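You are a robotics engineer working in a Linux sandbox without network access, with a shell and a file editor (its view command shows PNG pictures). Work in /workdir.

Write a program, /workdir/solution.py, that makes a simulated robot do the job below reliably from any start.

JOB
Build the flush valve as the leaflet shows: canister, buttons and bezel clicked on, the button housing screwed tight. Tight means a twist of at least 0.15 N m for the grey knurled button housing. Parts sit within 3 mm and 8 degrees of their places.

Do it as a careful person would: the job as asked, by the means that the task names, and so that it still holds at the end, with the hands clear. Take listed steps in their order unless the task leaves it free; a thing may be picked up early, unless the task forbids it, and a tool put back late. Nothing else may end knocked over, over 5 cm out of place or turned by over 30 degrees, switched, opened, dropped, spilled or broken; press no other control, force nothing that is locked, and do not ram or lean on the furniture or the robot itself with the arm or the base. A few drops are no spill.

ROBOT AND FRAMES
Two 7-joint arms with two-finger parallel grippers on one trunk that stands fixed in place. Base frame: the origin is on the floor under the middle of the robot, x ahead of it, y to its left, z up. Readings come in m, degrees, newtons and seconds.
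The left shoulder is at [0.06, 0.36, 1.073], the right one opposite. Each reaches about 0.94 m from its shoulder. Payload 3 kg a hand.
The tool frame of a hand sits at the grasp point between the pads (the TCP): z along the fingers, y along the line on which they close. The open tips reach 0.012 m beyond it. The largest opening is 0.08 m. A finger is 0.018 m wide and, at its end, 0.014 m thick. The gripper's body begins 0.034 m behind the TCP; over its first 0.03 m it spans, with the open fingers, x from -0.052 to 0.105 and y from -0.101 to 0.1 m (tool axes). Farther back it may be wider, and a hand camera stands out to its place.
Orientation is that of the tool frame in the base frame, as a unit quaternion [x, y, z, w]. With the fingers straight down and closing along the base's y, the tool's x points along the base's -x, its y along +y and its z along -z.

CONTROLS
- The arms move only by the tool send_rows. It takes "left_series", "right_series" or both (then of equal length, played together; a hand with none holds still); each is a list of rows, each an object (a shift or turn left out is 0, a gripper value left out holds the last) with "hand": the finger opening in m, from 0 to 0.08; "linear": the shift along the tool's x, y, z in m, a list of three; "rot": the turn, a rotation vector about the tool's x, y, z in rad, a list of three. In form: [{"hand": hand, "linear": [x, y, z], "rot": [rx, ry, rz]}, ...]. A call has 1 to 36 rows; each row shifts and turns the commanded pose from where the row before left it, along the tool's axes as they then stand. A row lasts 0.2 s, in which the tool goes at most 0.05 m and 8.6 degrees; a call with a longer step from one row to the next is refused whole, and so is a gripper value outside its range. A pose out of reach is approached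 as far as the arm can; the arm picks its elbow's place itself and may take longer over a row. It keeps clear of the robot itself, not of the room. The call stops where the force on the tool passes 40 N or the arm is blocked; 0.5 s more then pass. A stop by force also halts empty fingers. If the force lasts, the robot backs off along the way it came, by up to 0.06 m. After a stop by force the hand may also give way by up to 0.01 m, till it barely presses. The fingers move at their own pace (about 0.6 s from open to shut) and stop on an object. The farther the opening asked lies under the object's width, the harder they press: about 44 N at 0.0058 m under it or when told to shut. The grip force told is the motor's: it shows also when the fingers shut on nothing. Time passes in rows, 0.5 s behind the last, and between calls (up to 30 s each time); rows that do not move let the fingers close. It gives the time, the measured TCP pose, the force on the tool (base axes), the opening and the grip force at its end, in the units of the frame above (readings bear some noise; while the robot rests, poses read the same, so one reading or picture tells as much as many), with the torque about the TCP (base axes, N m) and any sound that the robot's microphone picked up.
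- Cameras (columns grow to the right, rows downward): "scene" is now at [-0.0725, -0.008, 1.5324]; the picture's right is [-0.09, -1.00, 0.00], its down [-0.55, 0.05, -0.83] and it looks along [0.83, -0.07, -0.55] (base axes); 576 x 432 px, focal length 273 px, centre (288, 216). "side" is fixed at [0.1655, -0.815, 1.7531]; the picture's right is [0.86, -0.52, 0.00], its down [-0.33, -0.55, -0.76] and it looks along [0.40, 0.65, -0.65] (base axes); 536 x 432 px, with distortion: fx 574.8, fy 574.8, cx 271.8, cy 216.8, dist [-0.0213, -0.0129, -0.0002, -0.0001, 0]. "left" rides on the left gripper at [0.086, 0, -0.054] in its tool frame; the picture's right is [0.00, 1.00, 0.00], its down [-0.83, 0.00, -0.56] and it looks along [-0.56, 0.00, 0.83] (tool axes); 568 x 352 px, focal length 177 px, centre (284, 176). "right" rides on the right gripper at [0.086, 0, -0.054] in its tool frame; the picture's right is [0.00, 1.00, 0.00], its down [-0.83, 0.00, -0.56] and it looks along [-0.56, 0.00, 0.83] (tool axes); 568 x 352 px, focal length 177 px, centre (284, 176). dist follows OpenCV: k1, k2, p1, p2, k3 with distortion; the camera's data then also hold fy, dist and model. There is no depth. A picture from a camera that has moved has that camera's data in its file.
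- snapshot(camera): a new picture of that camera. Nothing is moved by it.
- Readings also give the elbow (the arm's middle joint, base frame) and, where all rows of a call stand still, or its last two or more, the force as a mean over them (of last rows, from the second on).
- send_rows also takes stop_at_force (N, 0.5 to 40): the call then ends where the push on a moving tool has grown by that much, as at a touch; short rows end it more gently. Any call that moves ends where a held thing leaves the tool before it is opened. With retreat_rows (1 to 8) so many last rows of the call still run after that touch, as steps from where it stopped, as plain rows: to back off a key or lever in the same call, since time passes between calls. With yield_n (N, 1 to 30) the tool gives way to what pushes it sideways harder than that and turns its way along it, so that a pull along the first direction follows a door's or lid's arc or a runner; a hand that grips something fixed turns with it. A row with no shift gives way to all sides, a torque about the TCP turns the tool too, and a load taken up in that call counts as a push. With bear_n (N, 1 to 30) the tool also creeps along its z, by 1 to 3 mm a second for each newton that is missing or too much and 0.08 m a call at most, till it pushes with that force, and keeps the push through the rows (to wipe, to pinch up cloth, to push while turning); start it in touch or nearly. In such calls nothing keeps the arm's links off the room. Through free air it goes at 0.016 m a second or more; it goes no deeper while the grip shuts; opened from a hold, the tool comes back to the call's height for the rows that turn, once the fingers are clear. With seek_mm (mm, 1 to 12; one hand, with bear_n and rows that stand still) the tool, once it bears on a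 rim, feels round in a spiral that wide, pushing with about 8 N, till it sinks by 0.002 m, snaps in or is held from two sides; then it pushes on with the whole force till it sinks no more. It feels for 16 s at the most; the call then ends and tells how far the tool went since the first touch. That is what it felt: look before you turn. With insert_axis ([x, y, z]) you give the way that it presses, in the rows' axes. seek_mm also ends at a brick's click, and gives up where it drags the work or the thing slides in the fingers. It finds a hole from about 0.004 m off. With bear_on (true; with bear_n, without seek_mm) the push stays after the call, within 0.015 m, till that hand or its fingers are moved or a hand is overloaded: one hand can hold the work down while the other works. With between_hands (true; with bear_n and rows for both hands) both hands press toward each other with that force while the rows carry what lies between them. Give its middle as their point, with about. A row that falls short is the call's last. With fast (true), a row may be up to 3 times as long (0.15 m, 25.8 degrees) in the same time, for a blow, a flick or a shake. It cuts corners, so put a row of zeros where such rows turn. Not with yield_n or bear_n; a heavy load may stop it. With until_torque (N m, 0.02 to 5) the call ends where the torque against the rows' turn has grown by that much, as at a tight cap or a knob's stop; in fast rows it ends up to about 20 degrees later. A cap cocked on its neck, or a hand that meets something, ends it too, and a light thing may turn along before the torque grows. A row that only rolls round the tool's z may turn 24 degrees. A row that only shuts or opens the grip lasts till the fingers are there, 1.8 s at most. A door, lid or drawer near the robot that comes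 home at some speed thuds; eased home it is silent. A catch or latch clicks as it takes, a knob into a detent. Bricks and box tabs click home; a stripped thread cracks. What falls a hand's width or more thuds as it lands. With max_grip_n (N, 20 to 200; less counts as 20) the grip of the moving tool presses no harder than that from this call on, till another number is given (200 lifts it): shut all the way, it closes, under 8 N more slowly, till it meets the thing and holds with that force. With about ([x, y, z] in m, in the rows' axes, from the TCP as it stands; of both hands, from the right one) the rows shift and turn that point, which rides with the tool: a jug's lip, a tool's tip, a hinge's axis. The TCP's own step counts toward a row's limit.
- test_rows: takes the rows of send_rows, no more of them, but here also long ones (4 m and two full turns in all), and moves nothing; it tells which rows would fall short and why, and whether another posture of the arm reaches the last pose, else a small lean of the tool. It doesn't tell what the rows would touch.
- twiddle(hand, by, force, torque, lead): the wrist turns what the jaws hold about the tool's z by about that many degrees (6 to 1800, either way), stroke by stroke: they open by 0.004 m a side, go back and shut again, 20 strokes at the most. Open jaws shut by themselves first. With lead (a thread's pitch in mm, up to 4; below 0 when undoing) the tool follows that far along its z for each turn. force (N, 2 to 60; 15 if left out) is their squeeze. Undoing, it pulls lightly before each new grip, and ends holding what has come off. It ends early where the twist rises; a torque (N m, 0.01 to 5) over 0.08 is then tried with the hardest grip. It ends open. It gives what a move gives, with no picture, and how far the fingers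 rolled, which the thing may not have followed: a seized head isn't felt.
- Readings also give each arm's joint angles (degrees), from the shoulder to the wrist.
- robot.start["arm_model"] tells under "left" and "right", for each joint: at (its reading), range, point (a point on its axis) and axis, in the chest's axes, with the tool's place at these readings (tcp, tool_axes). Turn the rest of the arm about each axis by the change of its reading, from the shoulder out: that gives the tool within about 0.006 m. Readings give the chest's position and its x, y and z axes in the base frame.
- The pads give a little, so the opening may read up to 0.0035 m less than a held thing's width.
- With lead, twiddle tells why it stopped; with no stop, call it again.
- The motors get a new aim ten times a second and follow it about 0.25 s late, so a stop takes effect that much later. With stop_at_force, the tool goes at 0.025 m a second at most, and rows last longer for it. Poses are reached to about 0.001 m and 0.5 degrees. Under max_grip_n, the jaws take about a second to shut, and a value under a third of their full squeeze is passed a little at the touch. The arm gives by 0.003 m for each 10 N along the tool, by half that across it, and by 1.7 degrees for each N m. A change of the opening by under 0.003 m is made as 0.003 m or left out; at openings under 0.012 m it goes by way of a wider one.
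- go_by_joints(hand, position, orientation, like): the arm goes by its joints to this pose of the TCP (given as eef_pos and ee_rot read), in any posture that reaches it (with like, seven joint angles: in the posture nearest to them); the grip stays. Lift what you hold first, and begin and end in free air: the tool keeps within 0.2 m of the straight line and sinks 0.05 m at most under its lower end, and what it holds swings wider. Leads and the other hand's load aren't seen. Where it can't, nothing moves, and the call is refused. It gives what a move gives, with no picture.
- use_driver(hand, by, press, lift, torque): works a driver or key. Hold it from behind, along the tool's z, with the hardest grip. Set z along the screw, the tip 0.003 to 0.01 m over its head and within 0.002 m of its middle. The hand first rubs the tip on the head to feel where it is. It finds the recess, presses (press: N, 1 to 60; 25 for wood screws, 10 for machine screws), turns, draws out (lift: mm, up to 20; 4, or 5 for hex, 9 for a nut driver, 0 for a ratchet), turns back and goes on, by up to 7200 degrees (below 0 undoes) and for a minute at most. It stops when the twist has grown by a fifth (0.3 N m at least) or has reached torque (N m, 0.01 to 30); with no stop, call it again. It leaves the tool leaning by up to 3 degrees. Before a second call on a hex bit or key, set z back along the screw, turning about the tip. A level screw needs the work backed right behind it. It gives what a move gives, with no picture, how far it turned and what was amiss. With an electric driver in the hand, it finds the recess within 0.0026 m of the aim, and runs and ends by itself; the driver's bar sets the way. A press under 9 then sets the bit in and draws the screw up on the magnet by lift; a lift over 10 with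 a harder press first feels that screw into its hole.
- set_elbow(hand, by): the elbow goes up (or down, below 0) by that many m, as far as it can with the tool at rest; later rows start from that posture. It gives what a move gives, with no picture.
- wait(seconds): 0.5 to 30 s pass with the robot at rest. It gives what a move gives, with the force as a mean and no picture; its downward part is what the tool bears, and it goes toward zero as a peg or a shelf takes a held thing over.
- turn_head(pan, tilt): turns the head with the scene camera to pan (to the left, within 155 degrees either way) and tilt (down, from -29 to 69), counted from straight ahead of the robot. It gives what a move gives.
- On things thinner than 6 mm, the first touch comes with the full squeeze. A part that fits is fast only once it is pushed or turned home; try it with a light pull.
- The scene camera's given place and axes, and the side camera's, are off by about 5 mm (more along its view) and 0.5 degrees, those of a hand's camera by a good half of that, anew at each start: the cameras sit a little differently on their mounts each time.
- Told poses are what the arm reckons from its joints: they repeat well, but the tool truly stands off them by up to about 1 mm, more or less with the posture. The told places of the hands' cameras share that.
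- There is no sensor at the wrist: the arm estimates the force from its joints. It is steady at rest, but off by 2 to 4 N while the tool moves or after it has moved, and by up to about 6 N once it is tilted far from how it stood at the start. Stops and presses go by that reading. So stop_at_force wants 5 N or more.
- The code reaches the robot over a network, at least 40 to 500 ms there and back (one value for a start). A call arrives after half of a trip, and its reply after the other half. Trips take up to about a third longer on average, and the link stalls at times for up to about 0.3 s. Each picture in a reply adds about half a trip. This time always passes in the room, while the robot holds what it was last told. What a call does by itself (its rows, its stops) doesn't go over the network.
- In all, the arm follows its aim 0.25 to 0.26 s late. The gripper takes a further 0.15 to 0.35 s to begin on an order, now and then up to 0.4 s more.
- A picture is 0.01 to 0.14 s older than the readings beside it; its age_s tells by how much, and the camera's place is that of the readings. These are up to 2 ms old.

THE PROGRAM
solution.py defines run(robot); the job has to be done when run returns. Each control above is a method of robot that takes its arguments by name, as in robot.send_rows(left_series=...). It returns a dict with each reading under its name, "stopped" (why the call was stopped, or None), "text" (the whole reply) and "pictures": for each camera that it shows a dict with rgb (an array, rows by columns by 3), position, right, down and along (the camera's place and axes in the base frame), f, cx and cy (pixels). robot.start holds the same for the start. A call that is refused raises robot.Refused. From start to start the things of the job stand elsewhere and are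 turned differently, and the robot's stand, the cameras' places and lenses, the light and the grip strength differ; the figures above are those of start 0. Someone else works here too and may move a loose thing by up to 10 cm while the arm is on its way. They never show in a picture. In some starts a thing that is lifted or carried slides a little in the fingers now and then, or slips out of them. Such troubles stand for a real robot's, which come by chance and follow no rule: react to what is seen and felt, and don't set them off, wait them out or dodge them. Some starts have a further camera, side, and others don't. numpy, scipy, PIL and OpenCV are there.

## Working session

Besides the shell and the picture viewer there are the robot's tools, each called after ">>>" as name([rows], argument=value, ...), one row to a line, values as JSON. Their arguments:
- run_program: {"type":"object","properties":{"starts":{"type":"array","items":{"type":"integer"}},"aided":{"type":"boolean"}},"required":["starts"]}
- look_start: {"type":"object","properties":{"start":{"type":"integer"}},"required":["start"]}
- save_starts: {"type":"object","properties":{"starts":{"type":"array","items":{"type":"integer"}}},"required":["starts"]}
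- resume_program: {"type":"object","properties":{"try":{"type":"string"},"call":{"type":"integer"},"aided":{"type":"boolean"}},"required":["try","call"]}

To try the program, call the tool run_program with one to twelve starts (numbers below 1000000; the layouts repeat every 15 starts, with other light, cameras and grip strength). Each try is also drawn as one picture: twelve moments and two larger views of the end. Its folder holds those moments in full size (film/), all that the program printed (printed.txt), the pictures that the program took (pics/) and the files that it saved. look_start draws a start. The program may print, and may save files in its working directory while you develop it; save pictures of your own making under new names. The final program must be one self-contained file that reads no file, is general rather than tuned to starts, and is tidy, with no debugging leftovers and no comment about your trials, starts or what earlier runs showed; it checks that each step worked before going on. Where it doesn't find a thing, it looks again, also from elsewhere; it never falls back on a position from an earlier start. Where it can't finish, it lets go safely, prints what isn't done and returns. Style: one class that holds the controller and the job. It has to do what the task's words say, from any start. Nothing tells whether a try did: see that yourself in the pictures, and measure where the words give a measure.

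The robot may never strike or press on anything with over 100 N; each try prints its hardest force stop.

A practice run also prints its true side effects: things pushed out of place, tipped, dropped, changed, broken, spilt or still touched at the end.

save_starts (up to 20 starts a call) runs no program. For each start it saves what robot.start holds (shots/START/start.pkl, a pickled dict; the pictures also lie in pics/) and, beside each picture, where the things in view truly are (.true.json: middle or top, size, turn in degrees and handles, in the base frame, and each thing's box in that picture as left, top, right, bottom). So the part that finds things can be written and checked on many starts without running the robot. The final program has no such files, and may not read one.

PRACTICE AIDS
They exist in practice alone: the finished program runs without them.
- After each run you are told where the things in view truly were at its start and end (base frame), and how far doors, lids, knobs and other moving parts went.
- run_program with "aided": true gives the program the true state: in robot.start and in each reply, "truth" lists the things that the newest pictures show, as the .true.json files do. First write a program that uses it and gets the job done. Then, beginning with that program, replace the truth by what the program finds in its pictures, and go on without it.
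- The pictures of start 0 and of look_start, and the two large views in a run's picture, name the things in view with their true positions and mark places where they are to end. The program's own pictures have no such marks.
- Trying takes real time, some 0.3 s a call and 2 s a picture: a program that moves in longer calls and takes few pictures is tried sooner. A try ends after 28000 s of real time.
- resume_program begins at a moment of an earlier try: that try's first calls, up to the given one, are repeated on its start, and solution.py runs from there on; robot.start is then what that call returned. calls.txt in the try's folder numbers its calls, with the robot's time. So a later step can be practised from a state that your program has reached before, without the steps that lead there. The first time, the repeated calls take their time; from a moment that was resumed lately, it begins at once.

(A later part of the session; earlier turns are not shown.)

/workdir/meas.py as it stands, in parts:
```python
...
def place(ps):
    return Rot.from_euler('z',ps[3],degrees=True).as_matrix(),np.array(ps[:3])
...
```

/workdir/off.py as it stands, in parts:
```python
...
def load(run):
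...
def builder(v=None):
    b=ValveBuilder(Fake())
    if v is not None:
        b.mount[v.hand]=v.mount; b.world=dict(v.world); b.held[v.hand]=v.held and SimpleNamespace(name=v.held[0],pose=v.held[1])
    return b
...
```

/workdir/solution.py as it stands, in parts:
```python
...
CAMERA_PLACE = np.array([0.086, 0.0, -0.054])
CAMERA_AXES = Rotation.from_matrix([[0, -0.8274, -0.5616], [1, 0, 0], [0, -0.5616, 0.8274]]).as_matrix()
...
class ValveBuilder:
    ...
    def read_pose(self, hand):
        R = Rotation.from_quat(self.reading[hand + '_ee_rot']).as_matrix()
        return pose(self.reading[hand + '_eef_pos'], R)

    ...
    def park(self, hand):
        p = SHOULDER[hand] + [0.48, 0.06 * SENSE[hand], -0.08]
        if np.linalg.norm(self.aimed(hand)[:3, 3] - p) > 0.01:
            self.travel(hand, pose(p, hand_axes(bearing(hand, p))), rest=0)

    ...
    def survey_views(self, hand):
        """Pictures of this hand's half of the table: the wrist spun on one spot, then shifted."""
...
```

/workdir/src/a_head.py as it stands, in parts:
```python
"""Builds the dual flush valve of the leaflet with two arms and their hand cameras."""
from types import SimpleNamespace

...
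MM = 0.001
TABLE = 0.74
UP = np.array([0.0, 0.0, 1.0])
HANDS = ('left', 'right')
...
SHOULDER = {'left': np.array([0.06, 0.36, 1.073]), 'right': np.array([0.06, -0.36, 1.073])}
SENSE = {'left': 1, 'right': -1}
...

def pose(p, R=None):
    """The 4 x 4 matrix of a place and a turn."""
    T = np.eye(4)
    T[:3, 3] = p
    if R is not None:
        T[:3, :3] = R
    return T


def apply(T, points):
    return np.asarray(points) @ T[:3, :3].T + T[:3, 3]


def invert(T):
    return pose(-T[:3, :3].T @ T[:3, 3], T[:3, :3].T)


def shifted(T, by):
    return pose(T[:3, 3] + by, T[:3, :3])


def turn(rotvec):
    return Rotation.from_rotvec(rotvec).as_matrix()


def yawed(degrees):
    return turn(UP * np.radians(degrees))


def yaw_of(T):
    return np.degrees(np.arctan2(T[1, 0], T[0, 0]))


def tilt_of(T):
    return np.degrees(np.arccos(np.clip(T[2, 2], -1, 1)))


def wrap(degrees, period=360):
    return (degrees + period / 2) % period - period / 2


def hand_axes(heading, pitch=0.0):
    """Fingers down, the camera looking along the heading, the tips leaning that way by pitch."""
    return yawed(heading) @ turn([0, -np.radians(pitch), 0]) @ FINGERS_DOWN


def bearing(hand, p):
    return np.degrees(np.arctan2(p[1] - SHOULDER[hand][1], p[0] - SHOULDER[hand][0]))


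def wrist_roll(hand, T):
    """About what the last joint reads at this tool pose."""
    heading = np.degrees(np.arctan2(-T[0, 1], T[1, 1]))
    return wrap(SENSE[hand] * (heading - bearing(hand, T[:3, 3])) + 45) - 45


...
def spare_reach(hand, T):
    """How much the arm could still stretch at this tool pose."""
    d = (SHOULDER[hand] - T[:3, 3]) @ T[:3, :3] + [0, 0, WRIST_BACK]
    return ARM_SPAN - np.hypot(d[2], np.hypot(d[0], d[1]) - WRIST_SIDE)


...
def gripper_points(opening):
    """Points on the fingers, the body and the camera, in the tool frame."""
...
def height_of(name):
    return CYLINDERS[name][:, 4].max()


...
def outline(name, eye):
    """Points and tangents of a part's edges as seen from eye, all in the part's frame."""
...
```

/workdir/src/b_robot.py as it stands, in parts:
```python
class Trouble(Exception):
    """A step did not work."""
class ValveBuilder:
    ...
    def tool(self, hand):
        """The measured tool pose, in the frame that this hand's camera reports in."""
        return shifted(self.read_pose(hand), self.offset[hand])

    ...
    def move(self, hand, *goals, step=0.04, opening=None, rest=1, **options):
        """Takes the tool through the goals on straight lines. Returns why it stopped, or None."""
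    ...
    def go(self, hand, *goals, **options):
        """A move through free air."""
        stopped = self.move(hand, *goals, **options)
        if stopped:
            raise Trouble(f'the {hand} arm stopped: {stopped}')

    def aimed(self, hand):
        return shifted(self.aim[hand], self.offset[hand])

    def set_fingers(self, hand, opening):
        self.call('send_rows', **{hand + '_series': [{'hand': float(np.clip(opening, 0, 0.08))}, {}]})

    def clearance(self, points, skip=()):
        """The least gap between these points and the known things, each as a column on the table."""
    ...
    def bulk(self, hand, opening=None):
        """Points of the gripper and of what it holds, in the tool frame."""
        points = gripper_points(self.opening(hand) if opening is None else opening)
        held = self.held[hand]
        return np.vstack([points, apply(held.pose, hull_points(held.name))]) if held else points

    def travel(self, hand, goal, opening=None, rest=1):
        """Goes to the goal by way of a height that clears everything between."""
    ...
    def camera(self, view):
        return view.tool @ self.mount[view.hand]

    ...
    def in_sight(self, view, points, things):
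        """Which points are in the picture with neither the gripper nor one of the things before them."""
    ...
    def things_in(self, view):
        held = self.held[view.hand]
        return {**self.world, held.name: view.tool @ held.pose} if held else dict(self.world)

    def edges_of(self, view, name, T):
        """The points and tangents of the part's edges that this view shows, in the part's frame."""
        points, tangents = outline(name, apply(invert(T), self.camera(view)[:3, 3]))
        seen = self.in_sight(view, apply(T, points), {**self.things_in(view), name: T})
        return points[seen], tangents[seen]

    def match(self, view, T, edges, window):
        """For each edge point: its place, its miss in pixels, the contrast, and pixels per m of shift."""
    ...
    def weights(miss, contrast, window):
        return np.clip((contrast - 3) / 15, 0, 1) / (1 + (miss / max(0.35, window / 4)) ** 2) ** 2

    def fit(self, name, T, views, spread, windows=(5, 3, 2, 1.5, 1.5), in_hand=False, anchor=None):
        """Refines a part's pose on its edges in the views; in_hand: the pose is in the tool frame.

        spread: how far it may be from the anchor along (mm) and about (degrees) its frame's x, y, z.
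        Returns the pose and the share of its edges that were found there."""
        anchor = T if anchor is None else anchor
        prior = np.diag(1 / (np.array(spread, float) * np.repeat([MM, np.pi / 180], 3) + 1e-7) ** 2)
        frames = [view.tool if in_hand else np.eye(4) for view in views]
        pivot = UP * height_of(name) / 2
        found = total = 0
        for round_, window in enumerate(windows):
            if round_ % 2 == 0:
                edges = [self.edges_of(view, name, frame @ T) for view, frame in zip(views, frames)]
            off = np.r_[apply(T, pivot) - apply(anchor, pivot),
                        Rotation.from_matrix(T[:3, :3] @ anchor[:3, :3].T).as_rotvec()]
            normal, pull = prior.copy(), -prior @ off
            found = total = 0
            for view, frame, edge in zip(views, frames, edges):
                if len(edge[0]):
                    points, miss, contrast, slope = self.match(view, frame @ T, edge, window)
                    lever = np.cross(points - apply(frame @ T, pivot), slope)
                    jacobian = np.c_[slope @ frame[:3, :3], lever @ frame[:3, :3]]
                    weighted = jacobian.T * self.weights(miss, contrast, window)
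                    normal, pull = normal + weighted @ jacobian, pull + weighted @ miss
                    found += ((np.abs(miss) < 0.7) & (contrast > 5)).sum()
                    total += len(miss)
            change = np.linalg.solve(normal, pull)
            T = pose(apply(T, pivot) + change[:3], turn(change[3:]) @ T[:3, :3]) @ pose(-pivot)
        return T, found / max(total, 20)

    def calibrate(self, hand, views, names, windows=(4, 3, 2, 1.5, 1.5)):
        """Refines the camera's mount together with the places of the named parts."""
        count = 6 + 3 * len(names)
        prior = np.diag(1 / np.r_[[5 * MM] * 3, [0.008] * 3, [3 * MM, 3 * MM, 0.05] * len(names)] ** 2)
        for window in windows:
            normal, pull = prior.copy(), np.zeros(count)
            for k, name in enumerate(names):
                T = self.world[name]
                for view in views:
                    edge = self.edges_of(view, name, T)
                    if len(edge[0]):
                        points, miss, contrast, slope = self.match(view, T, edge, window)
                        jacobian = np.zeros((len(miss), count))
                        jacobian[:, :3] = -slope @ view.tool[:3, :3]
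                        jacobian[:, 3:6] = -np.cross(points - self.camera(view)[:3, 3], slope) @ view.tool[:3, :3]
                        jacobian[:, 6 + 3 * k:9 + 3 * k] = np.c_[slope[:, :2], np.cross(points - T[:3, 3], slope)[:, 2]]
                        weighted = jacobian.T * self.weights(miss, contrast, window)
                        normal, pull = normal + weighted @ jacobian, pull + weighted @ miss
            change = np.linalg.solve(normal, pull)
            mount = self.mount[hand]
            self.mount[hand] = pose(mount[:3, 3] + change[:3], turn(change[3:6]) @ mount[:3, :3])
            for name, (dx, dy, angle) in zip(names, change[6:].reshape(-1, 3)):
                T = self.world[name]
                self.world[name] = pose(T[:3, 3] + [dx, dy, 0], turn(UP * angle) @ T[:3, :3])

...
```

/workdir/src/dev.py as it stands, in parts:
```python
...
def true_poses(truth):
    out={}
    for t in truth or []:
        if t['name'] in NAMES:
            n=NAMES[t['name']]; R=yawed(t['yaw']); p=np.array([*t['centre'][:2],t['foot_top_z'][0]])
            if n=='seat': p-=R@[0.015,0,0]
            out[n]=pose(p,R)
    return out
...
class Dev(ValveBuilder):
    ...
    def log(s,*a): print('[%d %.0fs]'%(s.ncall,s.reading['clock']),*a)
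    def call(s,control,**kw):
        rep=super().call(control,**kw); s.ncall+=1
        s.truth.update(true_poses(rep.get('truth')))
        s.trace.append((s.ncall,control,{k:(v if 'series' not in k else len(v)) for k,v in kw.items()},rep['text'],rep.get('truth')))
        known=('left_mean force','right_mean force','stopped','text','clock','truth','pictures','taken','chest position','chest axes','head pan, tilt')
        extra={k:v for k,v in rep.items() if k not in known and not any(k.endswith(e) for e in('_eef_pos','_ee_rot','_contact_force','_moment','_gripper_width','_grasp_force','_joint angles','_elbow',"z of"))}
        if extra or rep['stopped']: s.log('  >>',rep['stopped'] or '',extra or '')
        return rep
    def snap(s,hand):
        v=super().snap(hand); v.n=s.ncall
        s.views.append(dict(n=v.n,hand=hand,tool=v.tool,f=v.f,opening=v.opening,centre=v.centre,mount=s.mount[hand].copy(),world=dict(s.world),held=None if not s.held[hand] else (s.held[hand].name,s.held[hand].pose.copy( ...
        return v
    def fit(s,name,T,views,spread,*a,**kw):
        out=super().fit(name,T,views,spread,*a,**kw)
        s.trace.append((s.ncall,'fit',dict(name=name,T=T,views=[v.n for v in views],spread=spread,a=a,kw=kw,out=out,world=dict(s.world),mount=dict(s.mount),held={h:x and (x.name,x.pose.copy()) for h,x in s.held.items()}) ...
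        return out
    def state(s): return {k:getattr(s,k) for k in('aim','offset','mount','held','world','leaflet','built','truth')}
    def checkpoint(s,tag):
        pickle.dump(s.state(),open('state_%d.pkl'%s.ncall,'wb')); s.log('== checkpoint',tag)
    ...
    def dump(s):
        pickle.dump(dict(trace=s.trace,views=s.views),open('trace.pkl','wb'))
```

```bash
cd /workdir; cat src/dev.py; cat src/x1.py; cat off.py; cat o1.py
```

```text
# ---------------------------------------------------------------- development harness
import pickle, time, zlib, base64, traceback
np.set_printoptions(precision=2, suppress=True, linewidth=170)
NAMES={'valve seat':'seat','red seal washer':'washer','black piston tube':'tube','yellow float':'float','steel weight ring':'ring','white overflow pipe':'pipe','orange pipe brace':'brace','blue push rod':'blue rod','green push rod':'green rod','blue valve canister':'canister','grey knurled button housing':'housing','large flush button':'large button','small flush button':'small button','chrome button bezel':'bezel','valve parts board':'board'}
def true_poses(truth):
    out={}
    for t in truth or []:
        if t['name'] in NAMES:
            n=NAMES[t['name']]; R=yawed(t['yaw']); p=np.array([*t['centre'][:2],t['foot_top_z'][0]])
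            if n=='seat': p-=R@[0.015,0,0]
            out[n]=pose(p,R)
    return out
def ps(T): return '%s yaw %.1f tilt %.2f'%(T[:3,3]*1000,yaw_of(T),tilt_of(T))
class Dev(ValveBuilder):
    def __init__(s,robot):
        s.ncall=0; s.trace=[]; s.tiles=[]; s.truth={}; s.views=[]
        super().__init__(robot); s.truth.update(true_poses(robot.start.get('truth')))
    def log(s,*a): print('[%d %.0fs]'%(s.ncall,s.reading['clock']),*a)
    def call(s,control,**kw):
        rep=super().call(control,**kw); s.ncall+=1
        s.truth.update(true_poses(rep.get('truth')))
        s.trace.append((s.ncall,control,{k:(v if 'series' not in k else len(v)) for k,v in kw.items()},rep['text'],rep.get('truth')))
        known=('left_mean force','right_mean force','stopped','text','clock','truth','pictures','taken','chest position','chest axes','head pan, tilt')
        extra={k:v for k,v in rep.items() if k not in known and not any(k.endswith(e) for e in('_eef_pos','_ee_rot','_contact_force','_moment','_gripper_width','_grasp_force','_joint angles','_elbow',"z of"))}
        if extra or rep['stopped']: s.log('  >>',rep['stopped'] or '',extra or '')
        return rep
    def snap(s,hand):
        v=super().snap(hand); v.n=s.ncall
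        s.views.append(dict(n=v.n,hand=hand,tool=v.tool,f=v.f,opening=v.opening,centre=v.centre,mount=s.mount[hand].copy(),world=dict(s.world),held=None if not s.held[hand] else (s.held[hand].name,s.held[hand].pose.copy()),truth=dict(s.truth)))
        return v
    def fit(s,name,T,views,spread,*a,**kw):
        out=super().fit(name,T,views,spread,*a,**kw)
        s.trace.append((s.ncall,'fit',dict(name=name,T=T,views=[v.n for v in views],spread=spread,a=a,kw=kw,out=out,world=dict(s.world),mount=dict(s.mount),held={h:x and (x.name,x.pose.copy()) for h,x in s.held.items()}),'',None))
        return out
    def state(s): return {k:getattr(s,k) for k in('aim','offset','mount','held','world','leaflet','built','truth')}
    def checkpoint(s,tag):
        pickle.dump(s.state(),open('state_%d.pkl'%s.ncall,'wb')); s.log('== checkpoint',tag)
    def restore(s,blob):
        for k,v in pickle.loads(base64.b64decode(blob)).items(): setattr(s,k,v)
    def dump(s):
        pickle.dump(dict(trace=s.trace,views=s.views),open('trace.pkl','wb'))

def run(robot):
    b=Dev(robot)
    try:
        for hand in HANDS: b.go(hand,pose(SHOULDER[hand]+[0.48,0.06*SENSE[hand],-0.08],hand_axes(0)))
        for hand in HANDS:
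            b.survey_views(hand); b.go(hand,pose(SHOULDER[hand]+[0.48,0.06*SENSE[hand],-0.08],hand_axes(0)))
    finally: b.dump()
"""offline helpers"""
import pickle,glob,re,sys,time,json,os
from PIL import Image
def source(extra=()):
    return ''.join(open(f).read() for f in sorted(glob.glob('/workdir/src/[a-c]_*.py')))+open('/workdir/src/dev.py').read()
exec(compile(source(),'all','exec'))
class Fake:
    def __init__(s): s.start=pickle.load(open('/workdir/shots/0/start.pkl','rb'))
def rundir(run): return run if os.path.isdir(run) else glob.glob(f'/workdir/runs/{run}')[0]
def load(run):
    d=rundir(run); D=pickle.load(open(d+'/trace.pkl','rb'))
    files=sorted(f for f in glob.glob(d+'/pics/*.png') if not os.path.basename(f).startswith('000'))
    files.sort(key=lambda f:int(os.path.basename(f).split('_')[0]))
    files=[f for f in files if 'left' in f or 'right' in f][-len(D['views']):]
    V={}
    for v,f in zip(D['views'],files):
        v=SimpleNamespace(**v); v.file=f; v.rgb=np.asarray(Image.open(f).convert('RGB')); v.image=cv2.GaussianBlur(v.rgb.astype(np.float32),(0,0),.6); v.maps={}; V[v.n]=v
    return V,D['trace']
def builder(v=None):
    b=ValveBuilder(Fake())
    if v is not None:
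        b.mount[v.hand]=v.mount; b.world=dict(v.world); b.held[v.hand]=v.held and SimpleNamespace(name=v.held[0],pose=v.held[1])
    return b
def tile(b,v,things,S=320,label='',pad=24):
    uv=[b.project(v,apply(T,b.edges_of(v,n,T)[0])) for n,T in things]
    allp=np.vstack([b.project(v,apply(T,hull_points(n))) for n,T in things]); allp=np.clip(allp,0,[568,352])
    mid=(allp.max(0)+allp.min(0))/2; z=S/((allp.max(0)-allp.min(0)).max()+pad)
    A=np.array([[z,0,S/2-z*mid[0]],[0,z,S/2-z*mid[1]]]); im=cv2.warpAffine(v.rgb,A,(S,S),flags=cv2.INTER_CUBIC)
    for k,U in enumerate(uv):
        for u in U: cv2.circle(im,tuple(np.round((u*z+A[:,2])*8).astype(int)),7,[(255,0,255),(0,255,255),(0,255,0)][k%3],-1,cv2.LINE_AA,3)
    cv2.putText(im,'%s %s'%(v.n,label),(2,12),0,.45,(0,255,0)); return im
def sheet(tiles,out='/tmp/a.png',cols=5):
    tiles=list(tiles)
    while len(tiles)%cols: tiles.append(tiles[0]*0)
    Image.fromarray(np.vstack([np.hstack(tiles[i:i+cols]) for i in range(0,len(tiles),cols)])).save(out)
def mstr(M): return '%s %s'%((M[:3,3]-CAMERA_PLACE)*1000,np.degrees(Rotation.from_matrix(M[:3,:3]@CAMERA_AXES.T).as_rotvec()))
from off import *
tiles=[]
SAMP={'seat':('white',20,35),'washer':('red',15,6),'tube':('black',18,3.5),'float':('yellow',17.5,32),'ring':('steel',16,10),'canister':('blue',23,85),'pipe':('white',15,80),'brace':('orange',6,10),'housing':('grey',21,40),'green rod':('g',1,30),'blue rod':('b',1,30),'small button':('g',0.5,18),'large button':('b',1,18),'bezel':('chrome',25,33),'board':('wood',25,8)}
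st={}
for run in sorted(glob.glob('runs/006*')):
    V,tr=load(run)
    for hand,names in (('left',['float','canister','brace','housing','ring','seat','tube']),('right',['washer','bezel','seat','pipe','large button','small button','blue rod','green rod'])):
        views=[v for v in V.values() if v.hand==hand]
        b=builder(); b.world=dict(views[-1].truth); t=time.time()
        b.calibrate(hand,views,names,windows=(8,6,4,3,2,1.5,1.5))
        print(run,hand,mstr(b.mount[hand]),'%.1fs'%(time.time()-t),np.array([(b.world[n]-views[-1].truth[n])[:2,3]*1000 for n in names]).mean(0))
        w0,m0=dict(b.world),b.mount[hand]
        b.calibrate(hand,views[1:5],names,windows=(2,1.5,1.5)); print('    spin only        ',mstr(b.mount[hand])); b.world,b.mount[hand]=dict(w0),m0
        b.calibrate(hand,views,names[:3],windows=(2,1.5,1.5)); print('    first three      ',mstr(b.mount[hand])); b.world,b.mount[hand]=dict(w0),m0
        b.calibrate(hand,views,names[3:],windows=(2,1.5,1.5)); print('    others           ',mstr(b.mount[hand])); b.world,b.mount[hand]=dict(w0),m0
        if run.endswith('27'): tiles+=[views[i].rgb for i in(1,2,3)]
sheet(tiles,cols=3)
```

View /workdir/start0/pics/000_scene.png

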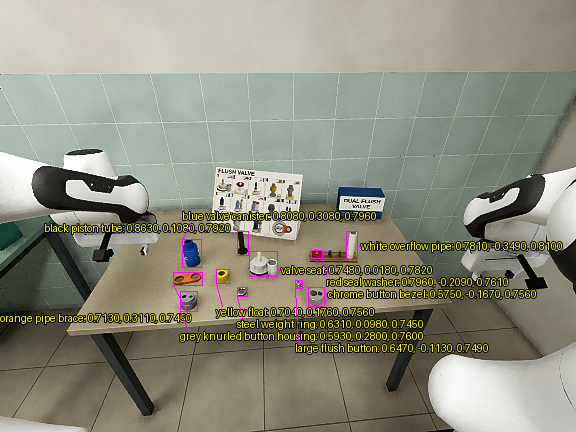

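```bash
cd /workdir; python o1.py | tail -4; ls runs/006_start27 runs/006_start27/pics; cat shots/0/pics/*scene.true.json | head -c 3500; ls shots/0 shots/0/pics
```

```text
runs/006_start7 right [ 0.05  1.06 -1.23] [ 0.29 -0.04  0.1 ] 0.8s [ 1.   -0.14]
    spin only         [-0.02  1.07 -1.23] [ 0.3  -0.03  0.07]
    first three       [-0.03  0.78 -0.83] [ 0.21 -0.04  0.11]
    others            [ 0.1   0.94 -1.58] [ 0.27 -0.05  0.08]
runs/006_start27:
calls.txt
film
film.png
pics
printed.txt
solution.py
trace.pkl

runs/006_start27/pics:
000_left.json
000_left.png
000_right.json
000_right.png
000_scene.json
000_scene.png
000_side.json
000_side.png
005_left.json
005_left.png
008_left.json
008_left.png
010_left.json
010_left.png
013_left.json
013_left.png
015_left.json
015_left.png
018_left.json
018_left.png
022_right.json
022_right.png
025_right.json
025_right.png
027_right.json
027_right.png
030_right.json
030_right.png
032_right.json
032_right.png
035_right.json
035_right.png
{"time_s": 0.0, "things": [{"name": "valve seat", "centre": [0.748, 0.018, 0.782], "size": [0.124, 0.094, 0.085], "yaw": -122.0, "tilt": 0, "foot_top_z": [0.74, 0.825], "box": [249, 251, 277, 276]}, {"name": "red seal washer", "centre": [0.796, -0.209, 0.761], "size": [0.047, 0.045, 0.006], "yaw": -96.0, "tilt": 0, "foot_top_z": [0.758, 0.764], "box": [311, 250, 322, 258]}, {"name": "black piston tube", "centre": [0.863, 0.108, 0.792], "size": [0.047, 0.045, 0.104], "yaw": -74.0, "tilt": 0, "foot_top_z": [0.74, 0.844], "box": [237, 231, 248, 255]}, {"name": "yellow float", "centre": [0.704, 0.176, 0.756], "size": [0.045, 0.043, 0.032], "yaw": -95.0, "tilt": 0, "foot_top_z": [0.74, 0.772], "box": [216, 269, 229, 283]}, {"name": "steel weight ring", "centre": [0.631, 0.098, 0.745], "size": [0.038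, 0.036, 0.01], "yaw": -100.0, "tilt": 0, "foot_top_z": [0.74, 0.75], "box": [237, 287, 247, 296]}, {"name": "white overflow pipe", "centre": [0.781, -0.349, 0.81], "size": [0.03, 0.03, 0.125], "yaw": -96.0, "tilt": 0, "foot_top_z": [0.748, 0.873], "box": [346, 231, 357, 259]}, {"name": "orange pipe brace", "centre": [0.713, 0.311, 0.745], "size": [0.103, 0.045, 0.01], "yaw": -80.0, "tilt": 0, "foot_top_z": [0.74, 0.75], "box": [173, 272, 202, 285]}, {"name": "blue push rod", "centre": [0.79, -0.264, 0.763], "size": [0.013, 0.013, 0.03], "yaw": -96.0, "tilt": 0, "foot_top_z": [0.748, 0.778]}, {"name": "green push rod", "centre": [0.786, -0.304, 0.763], "size": [0.01, 0.01, 0.03], "yaw": -96.0, "tilt": 0, "foot_top_z": [0.748, 0.778]}, {"name": "blue valve canister", "centre": [0.808, 0.308, 0.796], "size": [0.058, 0.058, 0.112], "yaw": -116.0, "tilt": 0, "foot_top_z": [0.74, 0.852], "box": [182, 239, 201, 267]}, {"name": "grey knurled button housing", "centre": [0.593, 0.28, 0.76], "size": [0.055, 0.055, 0.04], "yaw": -95.0, "tilt": 0, "foot_top_z": [0.74, 0.78], "box": [180, 291, 197, 311]}, {"name": "large flush button", "centre": [0.647, -0.113, 0.749], "size": [0.024, 0.024, 0.018], "yaw": -114.0, "tilt": 0, "foot_top_z": [0.74, 0.758], "box": [295, 280, 302, 288]}, {"name": "small flush button", "centre": [0.713, -0.237, 0.749], "size": [0.017, 0.017, 0.018], "yaw": -81.0, "tilt": 0, "foot_top_z": [0.74, 0.758]}, {"name": "chrome button bezel", "centre": [0.575, -0.167, 0.756], "size": [0.055, 0.055, 0.033], "yaw": -99.0, "tilt": 0, "foot_top_z": [0.74, 0.773], "box": [308, 287, 324, 306]}]}shots/0:
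pics
start.pkl

shots/0/pics:
000_left.json
000_left.png
000_left.true.json
000_right.json
000_right.png
000_right.true.json
000_scene.json
000_scene.png
000_scene.true.json
000_side.json
000_side.png
000_side.true.json
```

```bash
cd /workdir; python - <<'E'
import json,glob,numpy as np
for s in range(15):
    th={}
    for f in glob.glob(f'shots/{s}/pics/*.true.json'):
        for t in json.load(open(f))['things']: th[t['name']]=t
    t=th['valve seat']; y=np.radians(t['yaw']); p=np.array(t['centre'][:2])-0.015*np.array([np.cos(y),np.sin(y)])
    other=[(k,v['centre'],v['size'],v['yaw']) for k,v in th.items() if 'leaf' in k or 'box' in k or 'card' in k]
    print(s,p.round(3),t['yaw'],'L %.3f R %.3f'%(np.hypot(*(p-[.06,.36])),np.hypot(*(p-[.06,-.36]))),other)
E
cat runs/006_start27/calls.txt | head -8; tail -30 runs/006_start27/printed.txt | cut -c1-300
```

```text
0 [0.756 0.031] -122.0 L 0.770 R 0.798 []
1 [ 0.741 -0.003] -57.0 L 0.772 R 0.769 []
2 [0.707 0.018] -82.0 L 0.732 R 0.749 []
3 [0.717 0.007] -77.0 L 0.746 R 0.752 []
4 [0.724 0.001] -102.0 L 0.755 R 0.756 []
5 [0.76  0.042] -125.0 L 0.768 R 0.807 []
6 [0.782 0.015] -110.0 L 0.800 R 0.814 [('leaflet', [1.054, -0.115, 0.873], [0.42, 0.193, 0.265], -92.0)]
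7 [ 0.786 -0.024] -95.0 L 0.822 R 0.800 []
8 [0.786 0.026] -90.0 L 0.799 R 0.822 []
9 [ 0.766 -0.001] -127.0 L 0.793 R 0.792 []
10 [0.777 0.027] -58.0 L 0.791 R 0.815 []
11 [ 0.752 -0.01 ] -85.0 L 0.784 R 0.775 []
12 [0.71 0.02] -123.0 L 0.734 R 0.753 []
13 [0.715 0.02 ] -61.0 L 0.738 R 0.757 []
14 [ 0.743 -0.032] -101.0 L 0.788 R 0.757 []
1 1.6 s send_rows
2 4.3 s send_rows
3 6.3 s send_rows
4 6.5 s snapshot
5 12.5 s send_rows
6 12.7 s snapshot
7 16.2 s send_rows
8 16.3 s snapshot
[3 6s]   >>  {'left_mean force': [-0.98, -0.32, 0.55], 'right_mean force': [1.19, -1.81, 0.12]}
[5 12s]   >>  {'left_mean force': [-1.02, -0.87, -0.09], 'right_mean force': [0.95, -1.72, 0.07]}
[7 16s]   >>  {'left_mean force': [-0.96, -0.03, -0.92], 'right_mean force': [0.48, -1.22, 0.69]}
[9 20s]   >>  {'left_mean force': [-0.27, -0.85, 0.31], 'right_mean force': [0.4, -1.24, 0.73]}
[11 24s]   >>  {'left_mean force': [-0.05, -0.18, -0.35], 'right_mean force': [0.56, -1.08, 0.61]}
[13 27s]   >>  {'left_mean force': [-0.49, -0.28, 0.91], 'right_mean force': [-0.13, -1.02, 0.87]}
[16 33s]   >>  {'left_mean force': [-0.04, -0.5, 0.56], 'right_mean force': [0.09, -1.08, 0.87]}
[18 39s]   >>  {'left_mean force': [0.13, 0.35, 0.15], 'right_mean force': [-1.3, 0.15, 0.18]}
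[20 43s]   >>  {'left_mean force': [-0.16, 0.77, 0.34], 'right_mean force': [-1.65, -0.1, 0.04]}
[22 46s]   >>  {'left_mean force': [-0.21, 0.92, 0.65], 'right_mean force': [-0.15, -2.63, -0.43]}
[24 50s]   >>  {'left_mean force': [-0.36, -0.07, 0.44], 'right_mean force': [-1.07, 1.13, -0.54]}
[26 54s]   >>  {'left_mean force': [-0.17, -0.36, -0.05], 'right_mean force': [-2.07, -1.0, 1.62]}
```

```bash
cd /workdir; python - <<'E'
import re
s=open('src/b_robot.py').read()
a=s.index('    def fit(self'); b=s.index('    def calibrate(')
new='''    def fit(self, things, views, spread, windows=(5, 3, 2, 1.5, 1.5), in_hand=False):
        """Moves the things as one onto their edges in the views; in_hand: poses are in the tool frame.

        spread: how far off they may be along (mm) and about (degrees) the frame's x, y, z.
        Returns their new poses and the share of their edges that were found there."""
        prior = np.diag(1 / (np.array(spread, float) * np.repeat([MM, np.pi / 180], 3) + 1e-7) ** 2)
        frames = [view.tool if in_hand else np.eye(4) for view in views]
        pivot = np.mean([apply(T, UP * height_of(name) / 2) for name, T in things.items()], axis=0)
        motion, moved, edges, found, total = np.zeros(6), things, {}, 0, 0
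        for round_, window in enumerate(windows):
            normal, pull, found, total = prior.copy(), -prior @ motion, 0, 0
            for k, (view, frame) in enumerate(zip(views, frames)):
                placed = {name: frame @ T for name, T in moved.items()}
                for name, T in placed.items():
                    if round_ % 2 == 0:
                        edges[k, name] = self.edges_of(view, name, placed)
                    if len(edges[k, name][0]):
                        points, miss, contrast, slope = self.match(view, T, edges[k, name], window)
                        lever = np.cross(points - apply(frame, pivot + motion[:3]), slope)
                        jacobian = np.c_[slope @ frame[:3, :3], lever @ frame[:3, :3]]
                        weighted = jacobian.T * self.weights(miss, contrast, window)
                        normal, pull = normal + weighted @ jacobian, pull + weighted @ miss
                        found += ((np.abs(miss) < 0.7) & (contrast > 5)).sum()
                        total += len(miss)
            motion += np.linalg.solve(normal, pull)
            change = pose(pivot + motion[:3], turn(motion[3:])) @ pose(-pivot)
            moved = {name: change @ T for name, T in things.items()}
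        return moved, found / max(total, 20)

'''
s=s[:a]+new+s[b:]
s=s.replace('''    def edges_of(self, view, name, T):
        """The points and tangents of the part's edges that this view shows, in the part's frame."""
        points, tangents = outline(name, apply(invert(T), self.camera(view)[:3, 3]))
        seen = self.in_sight(view, apply(T, points), {**self.things_in(view), name: T})''','''    def edges_of(self, view, name, placed):
        """The points and tangents of a placed part's edges that this view shows, in the part's frame."""
        T = placed[name]
        points, tangents = outline(name, apply(invert(T), self.camera(view)[:3, 3]))
        seen = self.in_sight(view, apply(T, points), {**self.things_in(view), **placed})''')
s=s.replace("edge = self.edges_of(view, name, T)\n","edge = self.edges_of(view, name, {name: T})\n")
open('src/b_robot.py','w').write(s)
s=open('off.py').read()
s=s.replace("b.edges_of(v,n,T)[0]","b.edges_of(v,n,dict(things))[0]")
open('off.py','w').write(s)
s=open('src/dev.py').read()
a=s.index('    def fit(s'); b=s.index('    def state(')
s=s[:a]+'''    def fit(s,things,views,spread,*a,**kw):
        out=super().fit(things,views,spread,*a,**kw)
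        s.trace.append((s.ncall,'fit',dict(things=things,views=[v.n for v in views],spread=spread,a=a,kw=kw,out=out,world=dict(s.world),mount=dict(s.mount),held={h:x and (x.name,x.pose.copy()) for h,x in s.held.items()}),'',None))
        n=list(things)[0]; A,B=things[n],out[0][n]
        s.log('    fit',list(things),'H' if kw.get('in_hand') else '',len(views),'d',(B-A)[:3,3]*1000,'r',np.degrees(Rotation.from_matrix(B[:3,:3]@A[:3,:3].T).as_rotvec()),'share %.2f'%out[1])
        return out
'''+s[b:]
s=s.replace("    def log(s,*a): print('[%d %.0fs]'%(s.ncall,s.reading['clock']),*a)","""    def log(s,*a):
        with open('log.txt','a') as f: print('[%d %.0fs]'%(s.ncall,s.reading['clock']),*a,file=f)""")
s=s.replace("s.log('== checkpoint',tag)","s.log('== checkpoint',tag)")
open('src/dev.py','w').write(s)
E
cat > src/c_job.py <<'E'

    # ------------------------------------------------------------------ planning

    def goal(self, name):
        """Where a part is to end, going by the part that takes it."""
        step = STEPS[name]
        mate = self.world[step.mate]
        yaw = yaw_of(mate)
        if name == 'brace':
            along = self.world['pipe'][:3, 3] - mate[:3, 3]
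            yaw = np.degrees(np.arctan2(along[1], along[0]))
        return pose(mate[:3, 3], yawed(yaw)) @ pose(np.array(step.place) * MM)

    def rate(self, hand, T, points, rise, skip=()):
        """How good a tool pose is: below 0 if it is out of reach or too close to something."""
        roll = wrist_roll(hand, T)
        reach = min(spare_reach(hand, shifted(T, UP * z)) for z in (0, rise)) - 0.012
        if reach < 0 or not -195 < roll < 105:
            return -1.0
        points = apply(T, points)
        gap = min(self.clearance(points, skip), points[points[:, 2].argmin(), 2] - TABLE + 0.02) - 0.002
        if gap < 0 or points[:, 2].min() < TABLE + 0.001:
            return -1.0
        lean = np.degrees(np.arccos(-T[2, 2]))
        return 1 + min(gap, 0.02) / 0.02 + min(reach, 0.025) / 0.025 - abs(roll) * (1 + lean / 5) / 900 - lean / 120

    def plan(self, name):
        """The best hand and tool poses to take a part where it stands and to let go of it in its place."""
        step, T, goal = STEPS[name], self.world[name], self.goal(name)
        points = gripper_points(step.width * MM + PLAY)
        best = None
        for hand in HANDS:
            for pitch in range(0, step.pitch + 1, 5):
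                sin, cos = np.sin(np.radians(pitch)), np.cos(np.radians(pitch))
                height = max(step.grip * MM, step.floor * MM + 0.012 * cos + 0.009 * sin + 0.0015)
                top = goal[2, 3] + step.entry * MM
                drop = max(0, top - (0.029 - 0.012 * sin) / cos - goal[2, 3] - height)
                here, there = T[:3, 3] + UP * height, goal[:3, 3] + UP * (height + drop)
                rolls = np.arange(-190, 101, 10) if pitch == 0 else np.arange(-60, 61, 10)
                picks = [pose(here, hand_axes(bearing(hand, here) + SENSE[hand] * roll, pitch)) for roll in rolls]
                if name == 'brace':
                    picks = [pose(here, hand_axes(yaw_of(T) + half, pitch)) for half in (0, 180)]
                picks = [(self.rate(hand, P, points, 0.06, [name]), P) for P in picks]
                picks = [pick for pick in picks if pick[0] > 0]
                rise = step.entry * MM - drop + 0.02
                if step.symmetry:
                    pairs = [(a, P, pose(there, yawed(yaw_of(goal) - yaw_of(T) + by) @ P[:3, :3]))
                             for a, P in picks for by in range(0, 360, step.symmetry)]
                else:
                    pairs = [(a, P, pose(there, hand_axes(bearing(hand, there) + SENSE[hand] * roll, pitch)))
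                             for a, P in sorted(picks, key=lambda pick: -pick[0])[:1] for roll in rolls]
                for a, P, Q in pairs:
                    b = self.rate(hand, Q, points, rise, [name])
                    if b > 0 and (best is None or a + b > best.score):
                        best = SimpleNamespace(score=a + b, hand=hand, pick=P, place=Q, drop=drop)
        if best is None:
            raise Trouble(f'no arm can take the {name} to its place')
        return best

    # ------------------------------------------------------------------ handling

    def look(self, hand, hover, shifts, opening=None):
        """Pictures from beside the hover pose, wherever there is room, and then from that pose."""
        views = []
        for side, rise in shifts:
            T = shifted(hover, hover[:3, 1] * side + UP * rise)
            if spare_reach(hand, T) > 0.006 and self.clearance(apply(T, self.bulk(hand, opening))) > 0.008:
                self.travel(hand, T, opening, rest=2)
                views.append(self.snap(hand))
        self.travel(hand, hover, opening, rest=2)
        return views + [self.snap(hand)]

    def pick(self, name, plan):
        hand, step = plan.hand, STEPS[name]
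        opening = min(step.width * MM + PLAY, 0.08)
        grip = invert(self.world[name]) @ plan.pick
        hover = shifted(plan.pick, UP * (height_of(name) - grip[2, 3] + 0.028))
        views = self.look(hand, hover, [(0.04, 0.01), (-0.04, 0.01)], opening)
        found, share = self.fit({name: self.world[name]}, views, (3, 3, 1, 0, 0, 10))
        self.world.update(found)
        T = found[name] @ grip if step.symmetry else pose(apply(found[name], grip[:3, 3]), plan.pick[:3, :3])
        self.go(hand, shifted(T, UP * (hover[2, 3] - T[2, 3] - 0.008)), rest=0)
        stopped = self.move(hand, T, step=0.01, rest=2, stop_at_force=12)
        self.log('descend', stopped, 'miss', (self.tool(hand) - T)[:3, 3] * 1000)
        self.set_fingers(hand, 0, max_grip_n=step.squeeze)
        self.log('grip', self.opening(hand) * 1000, self.reading[hand + '_grasp_force'], self.reading[hand + '_contact_force'])
        view = self.snap(hand)
        inside = invert(view.tool) @ self.world.pop(name)
        inside[1, 3] = -(inside[1, :3] @ grip[:3, 3])
        self.held[hand] = held = SimpleNamespace(name=name, pose=inside)
        self.fit({name: held.pose}, [view], (1, 1, 1, 1, 1, 1), in_hand=True)
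        self.go(hand, shifted(self.aimed(hand), UP * 0.04), step=0.015, rest=2)
        self.fit({name: held.pose}, [self.snap(hand)], (1, 1, 1, 1, 1, 1), in_hand=True)

    def carrying_pose(self, hand, name, plan, rise):
        """The tool pose that has the held part upright, this far over its place."""
        goal, inside = self.goal(name), self.held[hand].pose
        yaw, symmetry = yaw_of(plan.place @ inside), STEPS[name].symmetry
        if symmetry:
            yaw += wrap(yaw_of(goal) - yaw, symmetry)
        return pose(goal[:3, 3] + UP * rise, yawed(yaw)) @ invert(inside)

    def offer(self, name, plan):
        """Brings the held part just over what takes it, measured from close by."""
        hand, step = plan.hand, STEPS[name]
        hover = self.carrying_pose(hand, name, plan, step.entry * MM + 0.012)
        views = self.look(hand, hover, [(0.045, 0.01), (-0.045, 0.01)])
        found, share = self.fit({n: self.world[n] for n in self.built}, views, (3, 3, 1, 0, 0, 3))
        self.world.update(found)
        found, share = self.fit({step.mate: self.world[step.mate]}, views, (1, 1, 0.2, 0, 0, 3), windows=(2, 1.5, 1.5))
        self.world.update(found)
        self.fit({name: self.held[hand].pose}, views, (1, 1, 1, 1, 1, 1), in_hand=True)

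    def state_of(self, hand, name):
        T = self.tool(hand) @ self.held[hand].pose
        return (T[:3, 3] - self.goal(name)[:3, 3]) * 1000, tilt_of(T), self.reading[hand + '_contact_force'], self.opening(hand) * 1000

    def insert(self, name, plan):
        hand, step = plan.hand, STEPS[name]
        self.offer(name, plan)
        self.go(hand, self.carrying_pose(hand, name, plan, step.entry * MM + 0.003), step=0.004, rest=2)
        self.snap(hand)
        self.log('over', *self.state_of(hand, name))
        stopped = self.move(hand, self.carrying_pose(hand, name, plan, max(step.entry * MM - 0.008, plan.drop)), step=0.002, rest=2, stop_at_force=8)
        self.log('entry', stopped, *self.state_of(hand, name))
        if not stopped:
            stopped = self.move(hand, self.carrying_pose(hand, name, plan, plan.drop or -0.002), step=0.004, rest=2, stop_at_force=8)
            self.log('down', stopped, *self.state_of(hand, name))
        self.snap(hand)

    def let_go(self, name, plan):
        hand, step = plan.hand, STEPS[name]
        T = self.tool(hand) @ self.held[hand].pose
        self.set_fingers(hand, step.width * MM + PLAY)
        self.held[hand] = None
        self.world[name] = self.goal(name)
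        self.built.append(name)
        top = max(self.world[n][2, 3] + height_of(n) for n in self.built)
        self.go(hand, shifted(self.aimed(hand), UP * (top + 0.025 - self.aimed(hand)[2, 3])), step=0.02, rest=2)
        self.fit({name: self.world[name]}, [self.snap(hand)], (1, 1, 3, 0, 0, 3))
E
python - <<'E'
s=open('/workdir/src/a_head.py').read()
s=s.replace('''

def pose(p, R=None):''','''
# The steps of the leaflet, in mm and degrees. mate: the part that takes it; place: its foot on that part;
# entry: from how far above that place it is guided; width, grip: the pads' distance and height on it;
# floor: how far the fingertips may go down; squeeze: N; pitch: the most that the hand may lean;
# symmetry: the turn after which it fits again (0: any).
Step = namedtuple('Step', 'mate place entry width grip floor squeeze pitch symmetry')
STEPS = {
    'washer': Step('seat', (0, 0, 35), 50, 46, 5, -10, 20, 25, 0),
    'tube': Step('seat', (0, 0, 41), 44, 22.6, 92, 0, 60, 55, 0),
    'float': Step('tube', (0, 0, 3.5), 100.5, 44.8, 25, 0, 40, 30, 0),
    'ring': Step('tube', (0, 0, 35.5), 68.5, 37.2, 0, 0, 60, 20, 0),
    'canister': Step('tube', (0, 0, -6), 110, 33, 102, 85, 80, 55, 0),
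    'pipe': Step('seat', (58, 0, 11), 39, 30, 114, 0, 60, 45, 0),
    'brace': Step('canister', (29, 0, 85), 27, 45, 0, 0, 60, 15, 180),
    'housing': Step('canister', (0, 0, 95), 17, 54.6, 17, 0, 60, 0, 0),
    'green rod': Step('housing', (13.5, 0, 25), 15, 9.5, 29, 0, 40, 25, 0),
    'blue rod': Step('housing', (-9.5, 0, 25), 15, 12.5, 29, 0, 40, 25, 0),
    'small button': Step('green rod', (0, 0, 22), 8, 16.5, 14, 0, 60, 20, 0),
    'large button': Step('blue rod', (0, 0, 22), 8, 24, 14, 0, 60, 20, 0),
    'bezel': Step('housing', (0, 0, 32), 33, 54.5, 24, 0, 80, 20, 360),
}
PLAY = 0.012


def pose(p, R=None):''',1)
s=s.replace("from types import","from collections import namedtuple\nfrom types import")
open('/workdir/src/a_head.py','w').write(s)
s=open('/workdir/src/b_robot.py').read()
s=s.replace('''    def set_fingers(self, hand, opening):
        self.call('send_rows', **{hand + '_series': [{'hand': float(np.clip(opening, 0, 0.08))}, {}]})''','''    def set_fingers(self, hand, opening, **options):
        self.call('send_rows', **{hand + '_series': [{'hand': float(np.clip(opening, 0, 0.08))}, {}, {}]}, **options)''')
open('/workdir/src/b_robot.py','w').write(s)
E
cat > o2.py <<'E'
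from off import *
def layout(s):
    th={}
    for f in glob.glob(f'shots/{s}/pics/*.true.json'):
        for t in json.load(open(f))['things']: th[t['name']]=t
    return true_poses(th.values())
if __name__=='__main__':
  for s in range(15):
    b=builder(); b.world=layout(s); b.built=['seat']; out=[]
    S=b.world['seat']; far=max(np.linalg.norm((S[:3,3]-SHOULDER[h])[:2]) for h in HANDS)
    if far>0.775: b.world['seat']=shifted(S,[-min(0.045,(far-0.775)*1.15),0,0])
    t=time.time()
    for n in STEPS:
        if n not in b.world: out.append(n+' unknown'); b.world[n]=b.goal(n); continue
        try:
            p=b.plan(n); out.append('%s:%s p%d %d>%d %.1f'%(n[:4],p.hand[0],round(np.degrees(np.arccos(-p.pick[2,2]))),round(wrist_roll(p.hand,p.pick)),round(wrist_roll(p.hand,p.place)),p.score))
        except Trouble as e: out.append('**'+n+' FAIL**')
        b.world[n]=b.goal(n); b.built.append(n)
    print(s,'%.1fs'%(time.time()-t),' | '.join(out))
E
python o2.py
```

```text
0 2.8s wash:r p5 60>0 4.9 | tube:l p25 0>0 5.6 | floa:l p0 10>0 5.1 | ring:l p0 0>0 5.1 | cani:l p0 0>0 5.5 | pipe:r p10 0>-30 5.6 | brac:l p0 -76>86 4.3 | hous:l p0 0>80 5.4 | gree:r p0 -70>0 4.9 | blue:r p0 0>0 4.2 | smal:r p0 0>-20 5.3 | larg:l p0 -40>70 4.9 | beze:l p0 0>-42 5.4
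1 2.6s wash:r p0 -10>30 4.1 | tube:l p45 0>0 4.3 | floa:l p5 -10>0 5.1 | ring:l p5 0>0 5.1 | cani:l p5 0>0 5.4 | pipe:r p0 0>50 5.1 | brac:l p10 67>-28 4.8 | hous:l p0 0>-30 5.3 | gree:r p0 -50>0 4.4 | blue:r p0 0>40 4.5 | smal:r p5 10>60 5.0 | larg:r p10 30>60 3.0 | beze:l p5 -10>3 5.3
2 2.3s wash:r p15 -20>-20 4.0 | tube:l p5 0>0 5.9 | floa:l p0 0>0 5.2 | ring:l p0 -10>0 5.1 | cani:l p40 0>0 4.8 | pipe:r p10 0>-60 5.4 | brac:l p0 -63>-52 4.7 | hous:l p0 0>-50 5.4 | **green rod FAIL** | **blue rod FAIL** | smal:r p0 0>-60 5.3 | larg:r p0 -120>-50 4.6 | beze:r p0 0>6 5.4
3 2.5s **washer FAIL** | tube:l p10 0>0 5.8 | floa:l p0 10>0 5.1 | ring:l p0 0>0 5.1 | cani:l p10 0>0 5.3 | pipe:r p10 0>-60 5.3 | brac:l p15 -79>-47 3.5 | hous:l p0 0>-50 5.4 | **green rod FAIL** | **blue rod FAIL** | smal:r p0 0>-60 5.3 | larg:r p0 -120>-60 4.2 | beze:r p0 -20>12 5.4
4 2.5s wash:r p20 50>0 4.6 | tube:l p20 0>0 5.7 | floa:l p0 10>0 5.1 | ring:l p0 0>0 5.1 | cani:l p0 0>0 5.5 | pipe:r p10 0>-50 5.6 | brac:l p0 -79>-71 4.3 | hous:l p0 0>-70 5.4 | **green rod FAIL** | **blue rod FAIL** | smal:r p5 10>-40 3.6 | larg:r p0 -20>-40 5.3 | beze:r p0 10>20 5.4
5 3.3s **washer FAIL** | tube:l p15 0>0 5.7 | floa:l p0 40>0 5.1 | ring:l p0 -20>0 5.1 | cani:l p50 0>0 4.0 | pipe:r p10 0>-20 5.7 | brac:l p0 -61>83 5.0 | hous:l p0 0>80 5.4 | gree:r p0 -30>0 4.4 | **blue rod FAIL** | smal:r p0 40>-10 5.3 | larg:l p0 70>70 4.6 | beze:l p0 0>-52 5.4
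6 2.7s wash:r p5 0>0 3.4 | tube:l p25 30>0 5.4 | floa:l p0 10>0 5.0 | ring:l p0 0>0 5.1 | cani:l p15 0>0 5.2 | pipe:r p10 0>-40 5.6 | brac:l p0 -85>-81 5.0 | hous:l p0 0>-80 5.4 | gree:r p0 -40>0 4.7 | blue:r p0 0>0 3.8 | smal:r p0 0>-30 5.3 | larg:r p15 -60>-30 3.8 | beze:l p0 0>-18 5.4
7 3.0s wash:r p5 0>-10 4.0 | tube:l p35 10>0 5.3 | floa:r p0 -50>0 5.1 | ring:r p0 0>0 5.1 | cani:l p50 0>0 4.6 | pipe:r p10 0>-60 5.5 | brac:l p15 -78>-64 4.2 | hous:l p0 0>-70 4.8 | gree:r p0 -30>0 4.7 | blue:r p0 0>-20 4.7 | smal:r p0 -120>-50 5.1 | larg:r p0 20>-50 4.7 | beze:r p0 -50>2 5.4
8 2.9s **washer FAIL** | tube:l p10 0>0 5.8 | floa:l p0 -30>0 5.1 | ring:l p0 0>0 5.1 | cani:l p5 0>0 5.4 | pipe:r p10 0>-60 5.5 | brac:l p0 89>-62 4.4 | hous:l p0 0>-60 5.4 | **green rod FAIL** | **blue rod FAIL** | smal:r p5 20>-50 5.0 | larg:r p10 -40>-40 4.6 | beze:l p5 0>11 5.3
9 2.5s wash:r p10 30>0 4.6 | tube:l p15 -10>0 5.7 | floa:l p5 40>0 5.0 | ring:l p5 0>0 5.1 | cani:l p5 0>0 5.4 | pipe:r p30 0>-30 5.1 | brac:l p0 -46>83 4.2 | hous:l p0 -10>80 5.1 | **green rod FAIL** | **blue rod FAIL** | smal:r p0 -60>-10 5.0 | larg:r p5 20>-10 4.7 | beze:r p5 0>29 5.3
10 3.4s wash:r p5 -20>40 4.0 | tube:l p5 -30>0 5.9 | floa:l p0 -60>0 5.1 | ring:l p20 0>0 4.5 | cani:l p0 0>0 5.5 | pipe:r p5 0>50 5.0 | brac:l p5 -105>-30 4.8 | hous:l p0 0>-30 5.5 | gree:r p0 50>0 4.1 | blue:r p0 0>-50 4.2 | smal:l p10 0>-10 5.1 | larg:r p0 -10>-80 4.8 | beze:r p5 0>-7 5.3
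11 3.2s wash:r p5 -20>-20 4.0 | tube:l p20 -10>0 5.6 | floa:r p0 30>0 5.1 | ring:r p0 -10>0 5.1 | cani:l p5 0>0 5.4 | pipe:r p5 0>-60 5.5 | brac:l p10 78>-55 3.7 | hous:l p0 0>-60 5.1 | gree:r p0 -60>0 4.7 | blue:r p0 0>-20 4.5 | smal:r p0 0>-60 5.3 | larg:r p0 -190>-50 4.8 | beze:r p5 0>8 5.3
12 2.4s wash:r p0 30>0 4.2 | tube:l p20 0>0 5.7 | floa:l p0 0>0 5.2 | ring:l p0 0>0 5.1 | cani:l p50 0>0 4.5 | pipe:r p10 0>-30 5.6 | brac:l p0 88>87 5.0 | hous:l p0 0>80 5.4 | gree:r p0 40>0 3.9 | blue:r p0 0>0 4.4 | smal:r p0 0>-20 5.0 | larg:r p20 0>-10 4.9 | beze:r p0 -10>3 5.4
13 2.8s wash:r p0 10>-40 4.2 | tube:l p0 90>0 5.7 | floa:l p0 30>0 5.1 | ring:l p0 -30>0 5.1 | cani:l p0 0>0 5.5 | pipe:r p5 0>-60 5.1 | brac:l p15 -89>-32 4.5 | hous:l p0 0>-40 5.4 | gree:r p0 30>-10 4.5 | blue:r p0 0>-50 4.7 | smal:r p0 -80>-80 5.2 | larg:r p0 -20>80 5.2 | beze:r p0 30>-5 5.4
14 2.9s wash:r p0 20>0 4.2 | tube:l p35 -10>0 5.2 | floa:l p10 -50>0 4.8 | ring:r p0 -40>0 5.1 | cani:l p10 0>0 5.3 | pipe:r p10 0>-50 5.6 | brac:l p10 88>-69 4.4 | hous:l p0 0>-70 5.1 | gree:r p0 50>0 4.6 | blue:r p0 0>-10 4.7 | smal:r p0 0>-40 5.0 | larg:r p0 0>-40 5.3 | beze:r p0 0>3 5.4all:512: RuntimeWarning: invalid value encountered in arccos
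```

```bash
cd /workdir; sed -i 's/lean = np.degrees(np.arccos(-T\[2, 2\]))/lean = 180 - tilt_of(T)/' src/c_job.py
cat >> src/dev.py <<'E'
    def boot(s):
        for hand in HANDS: s.go(hand,pose(SHOULDER[hand]+[0.48,0.06*SENSE[hand],-0.08],hand_axes(0)),rest=0)
        for hand,names in (('left',['float','canister','brace','housing','ring','seat','tube']),('right',['washer','bezel','seat','pipe','large button','small button','blue rod','green rod'])):
            views=s.survey_views(hand); s.go(hand,pose(SHOULDER[hand]+[0.48,0.06*SENSE[hand],-0.08],hand_axes(0)),rest=0)
            s.world={**s.truth,**s.world}
            s.calibrate(hand,views,names,windows=(8,6,4,3,2,1.5,1.5))
            M=s.mount[hand]; s.log('mount',hand,(M[:3,3]-CAMERA_PLACE)*1000,np.degrees(Rotation.from_matrix(M[:3,:3]@CAMERA_AXES.T).as_rotvec()))
        s.built=['seat']; s.checkpoint('survey')
    def begin(s,name):
        plan=s.plan(name); s.log('=====',name,plan.hand,'pitch %.0f rolls %.0f %.0f drop %.0f'%(180-tilt_of(plan.pick),wrist_roll(plan.hand,plan.pick),wrist_roll(plan.hand,plan.place),plan.drop*1000))
        s.park([h for h in HANDS if h!=plan.hand][0]); s.pick(name,plan); s.last_plan=plan; s.checkpoint('picked '+name); s.insert(name,plan); s.checkpoint('inserted '+name)
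        return plan
    def press(s,hand,name,forces=(12,20,30)):
        for f in forces:
            r=s.call('send_rows',**{hand+'_series':[{}]*10},bear_n=f); s.aim[hand]=s.read_pose(hand)
            s.log('press',f,*s.state_of(hand,name)); s.log(r['text'][:0])
E
sed -i "s/'leaflet','built','truth')/'leaflet','built','truth','last_plan','ncall')/; s/s.ncall=0; s.trace/s.last_plan=None; s.ncall=0; s.trace/" src/dev.py
cat > src/x2.py <<'E'

def run(robot):
    b=Dev(robot)
    try:
        b.boot()
        for name in ('washer','tube','float','ring','canister'):
            plan=b.begin(name)
            if name=='canister': b.press(plan.hand,name)
            b.let_go(name,plan); b.checkpoint('done '+name)
    except Exception: b.log(traceback.format_exc())
    finally: b.dump()
E
cat > mk.sh <<'E'
#!/bin/bash
# mk.sh xfile [state.pkl]
cd /workdir/src; cat [a-c]_*.py dev.py > ../solution.py
if [ -n "$2" ]; then echo "BLOB='$(base64 -w0 /workdir/$2)'" >> ../solution.py; fi
cat $1.py >> ../solution.py; python -m py_compile ../solution.py
E
chmod +x mk.sh; ./mk.sh x2
```

```text
(no output)
```

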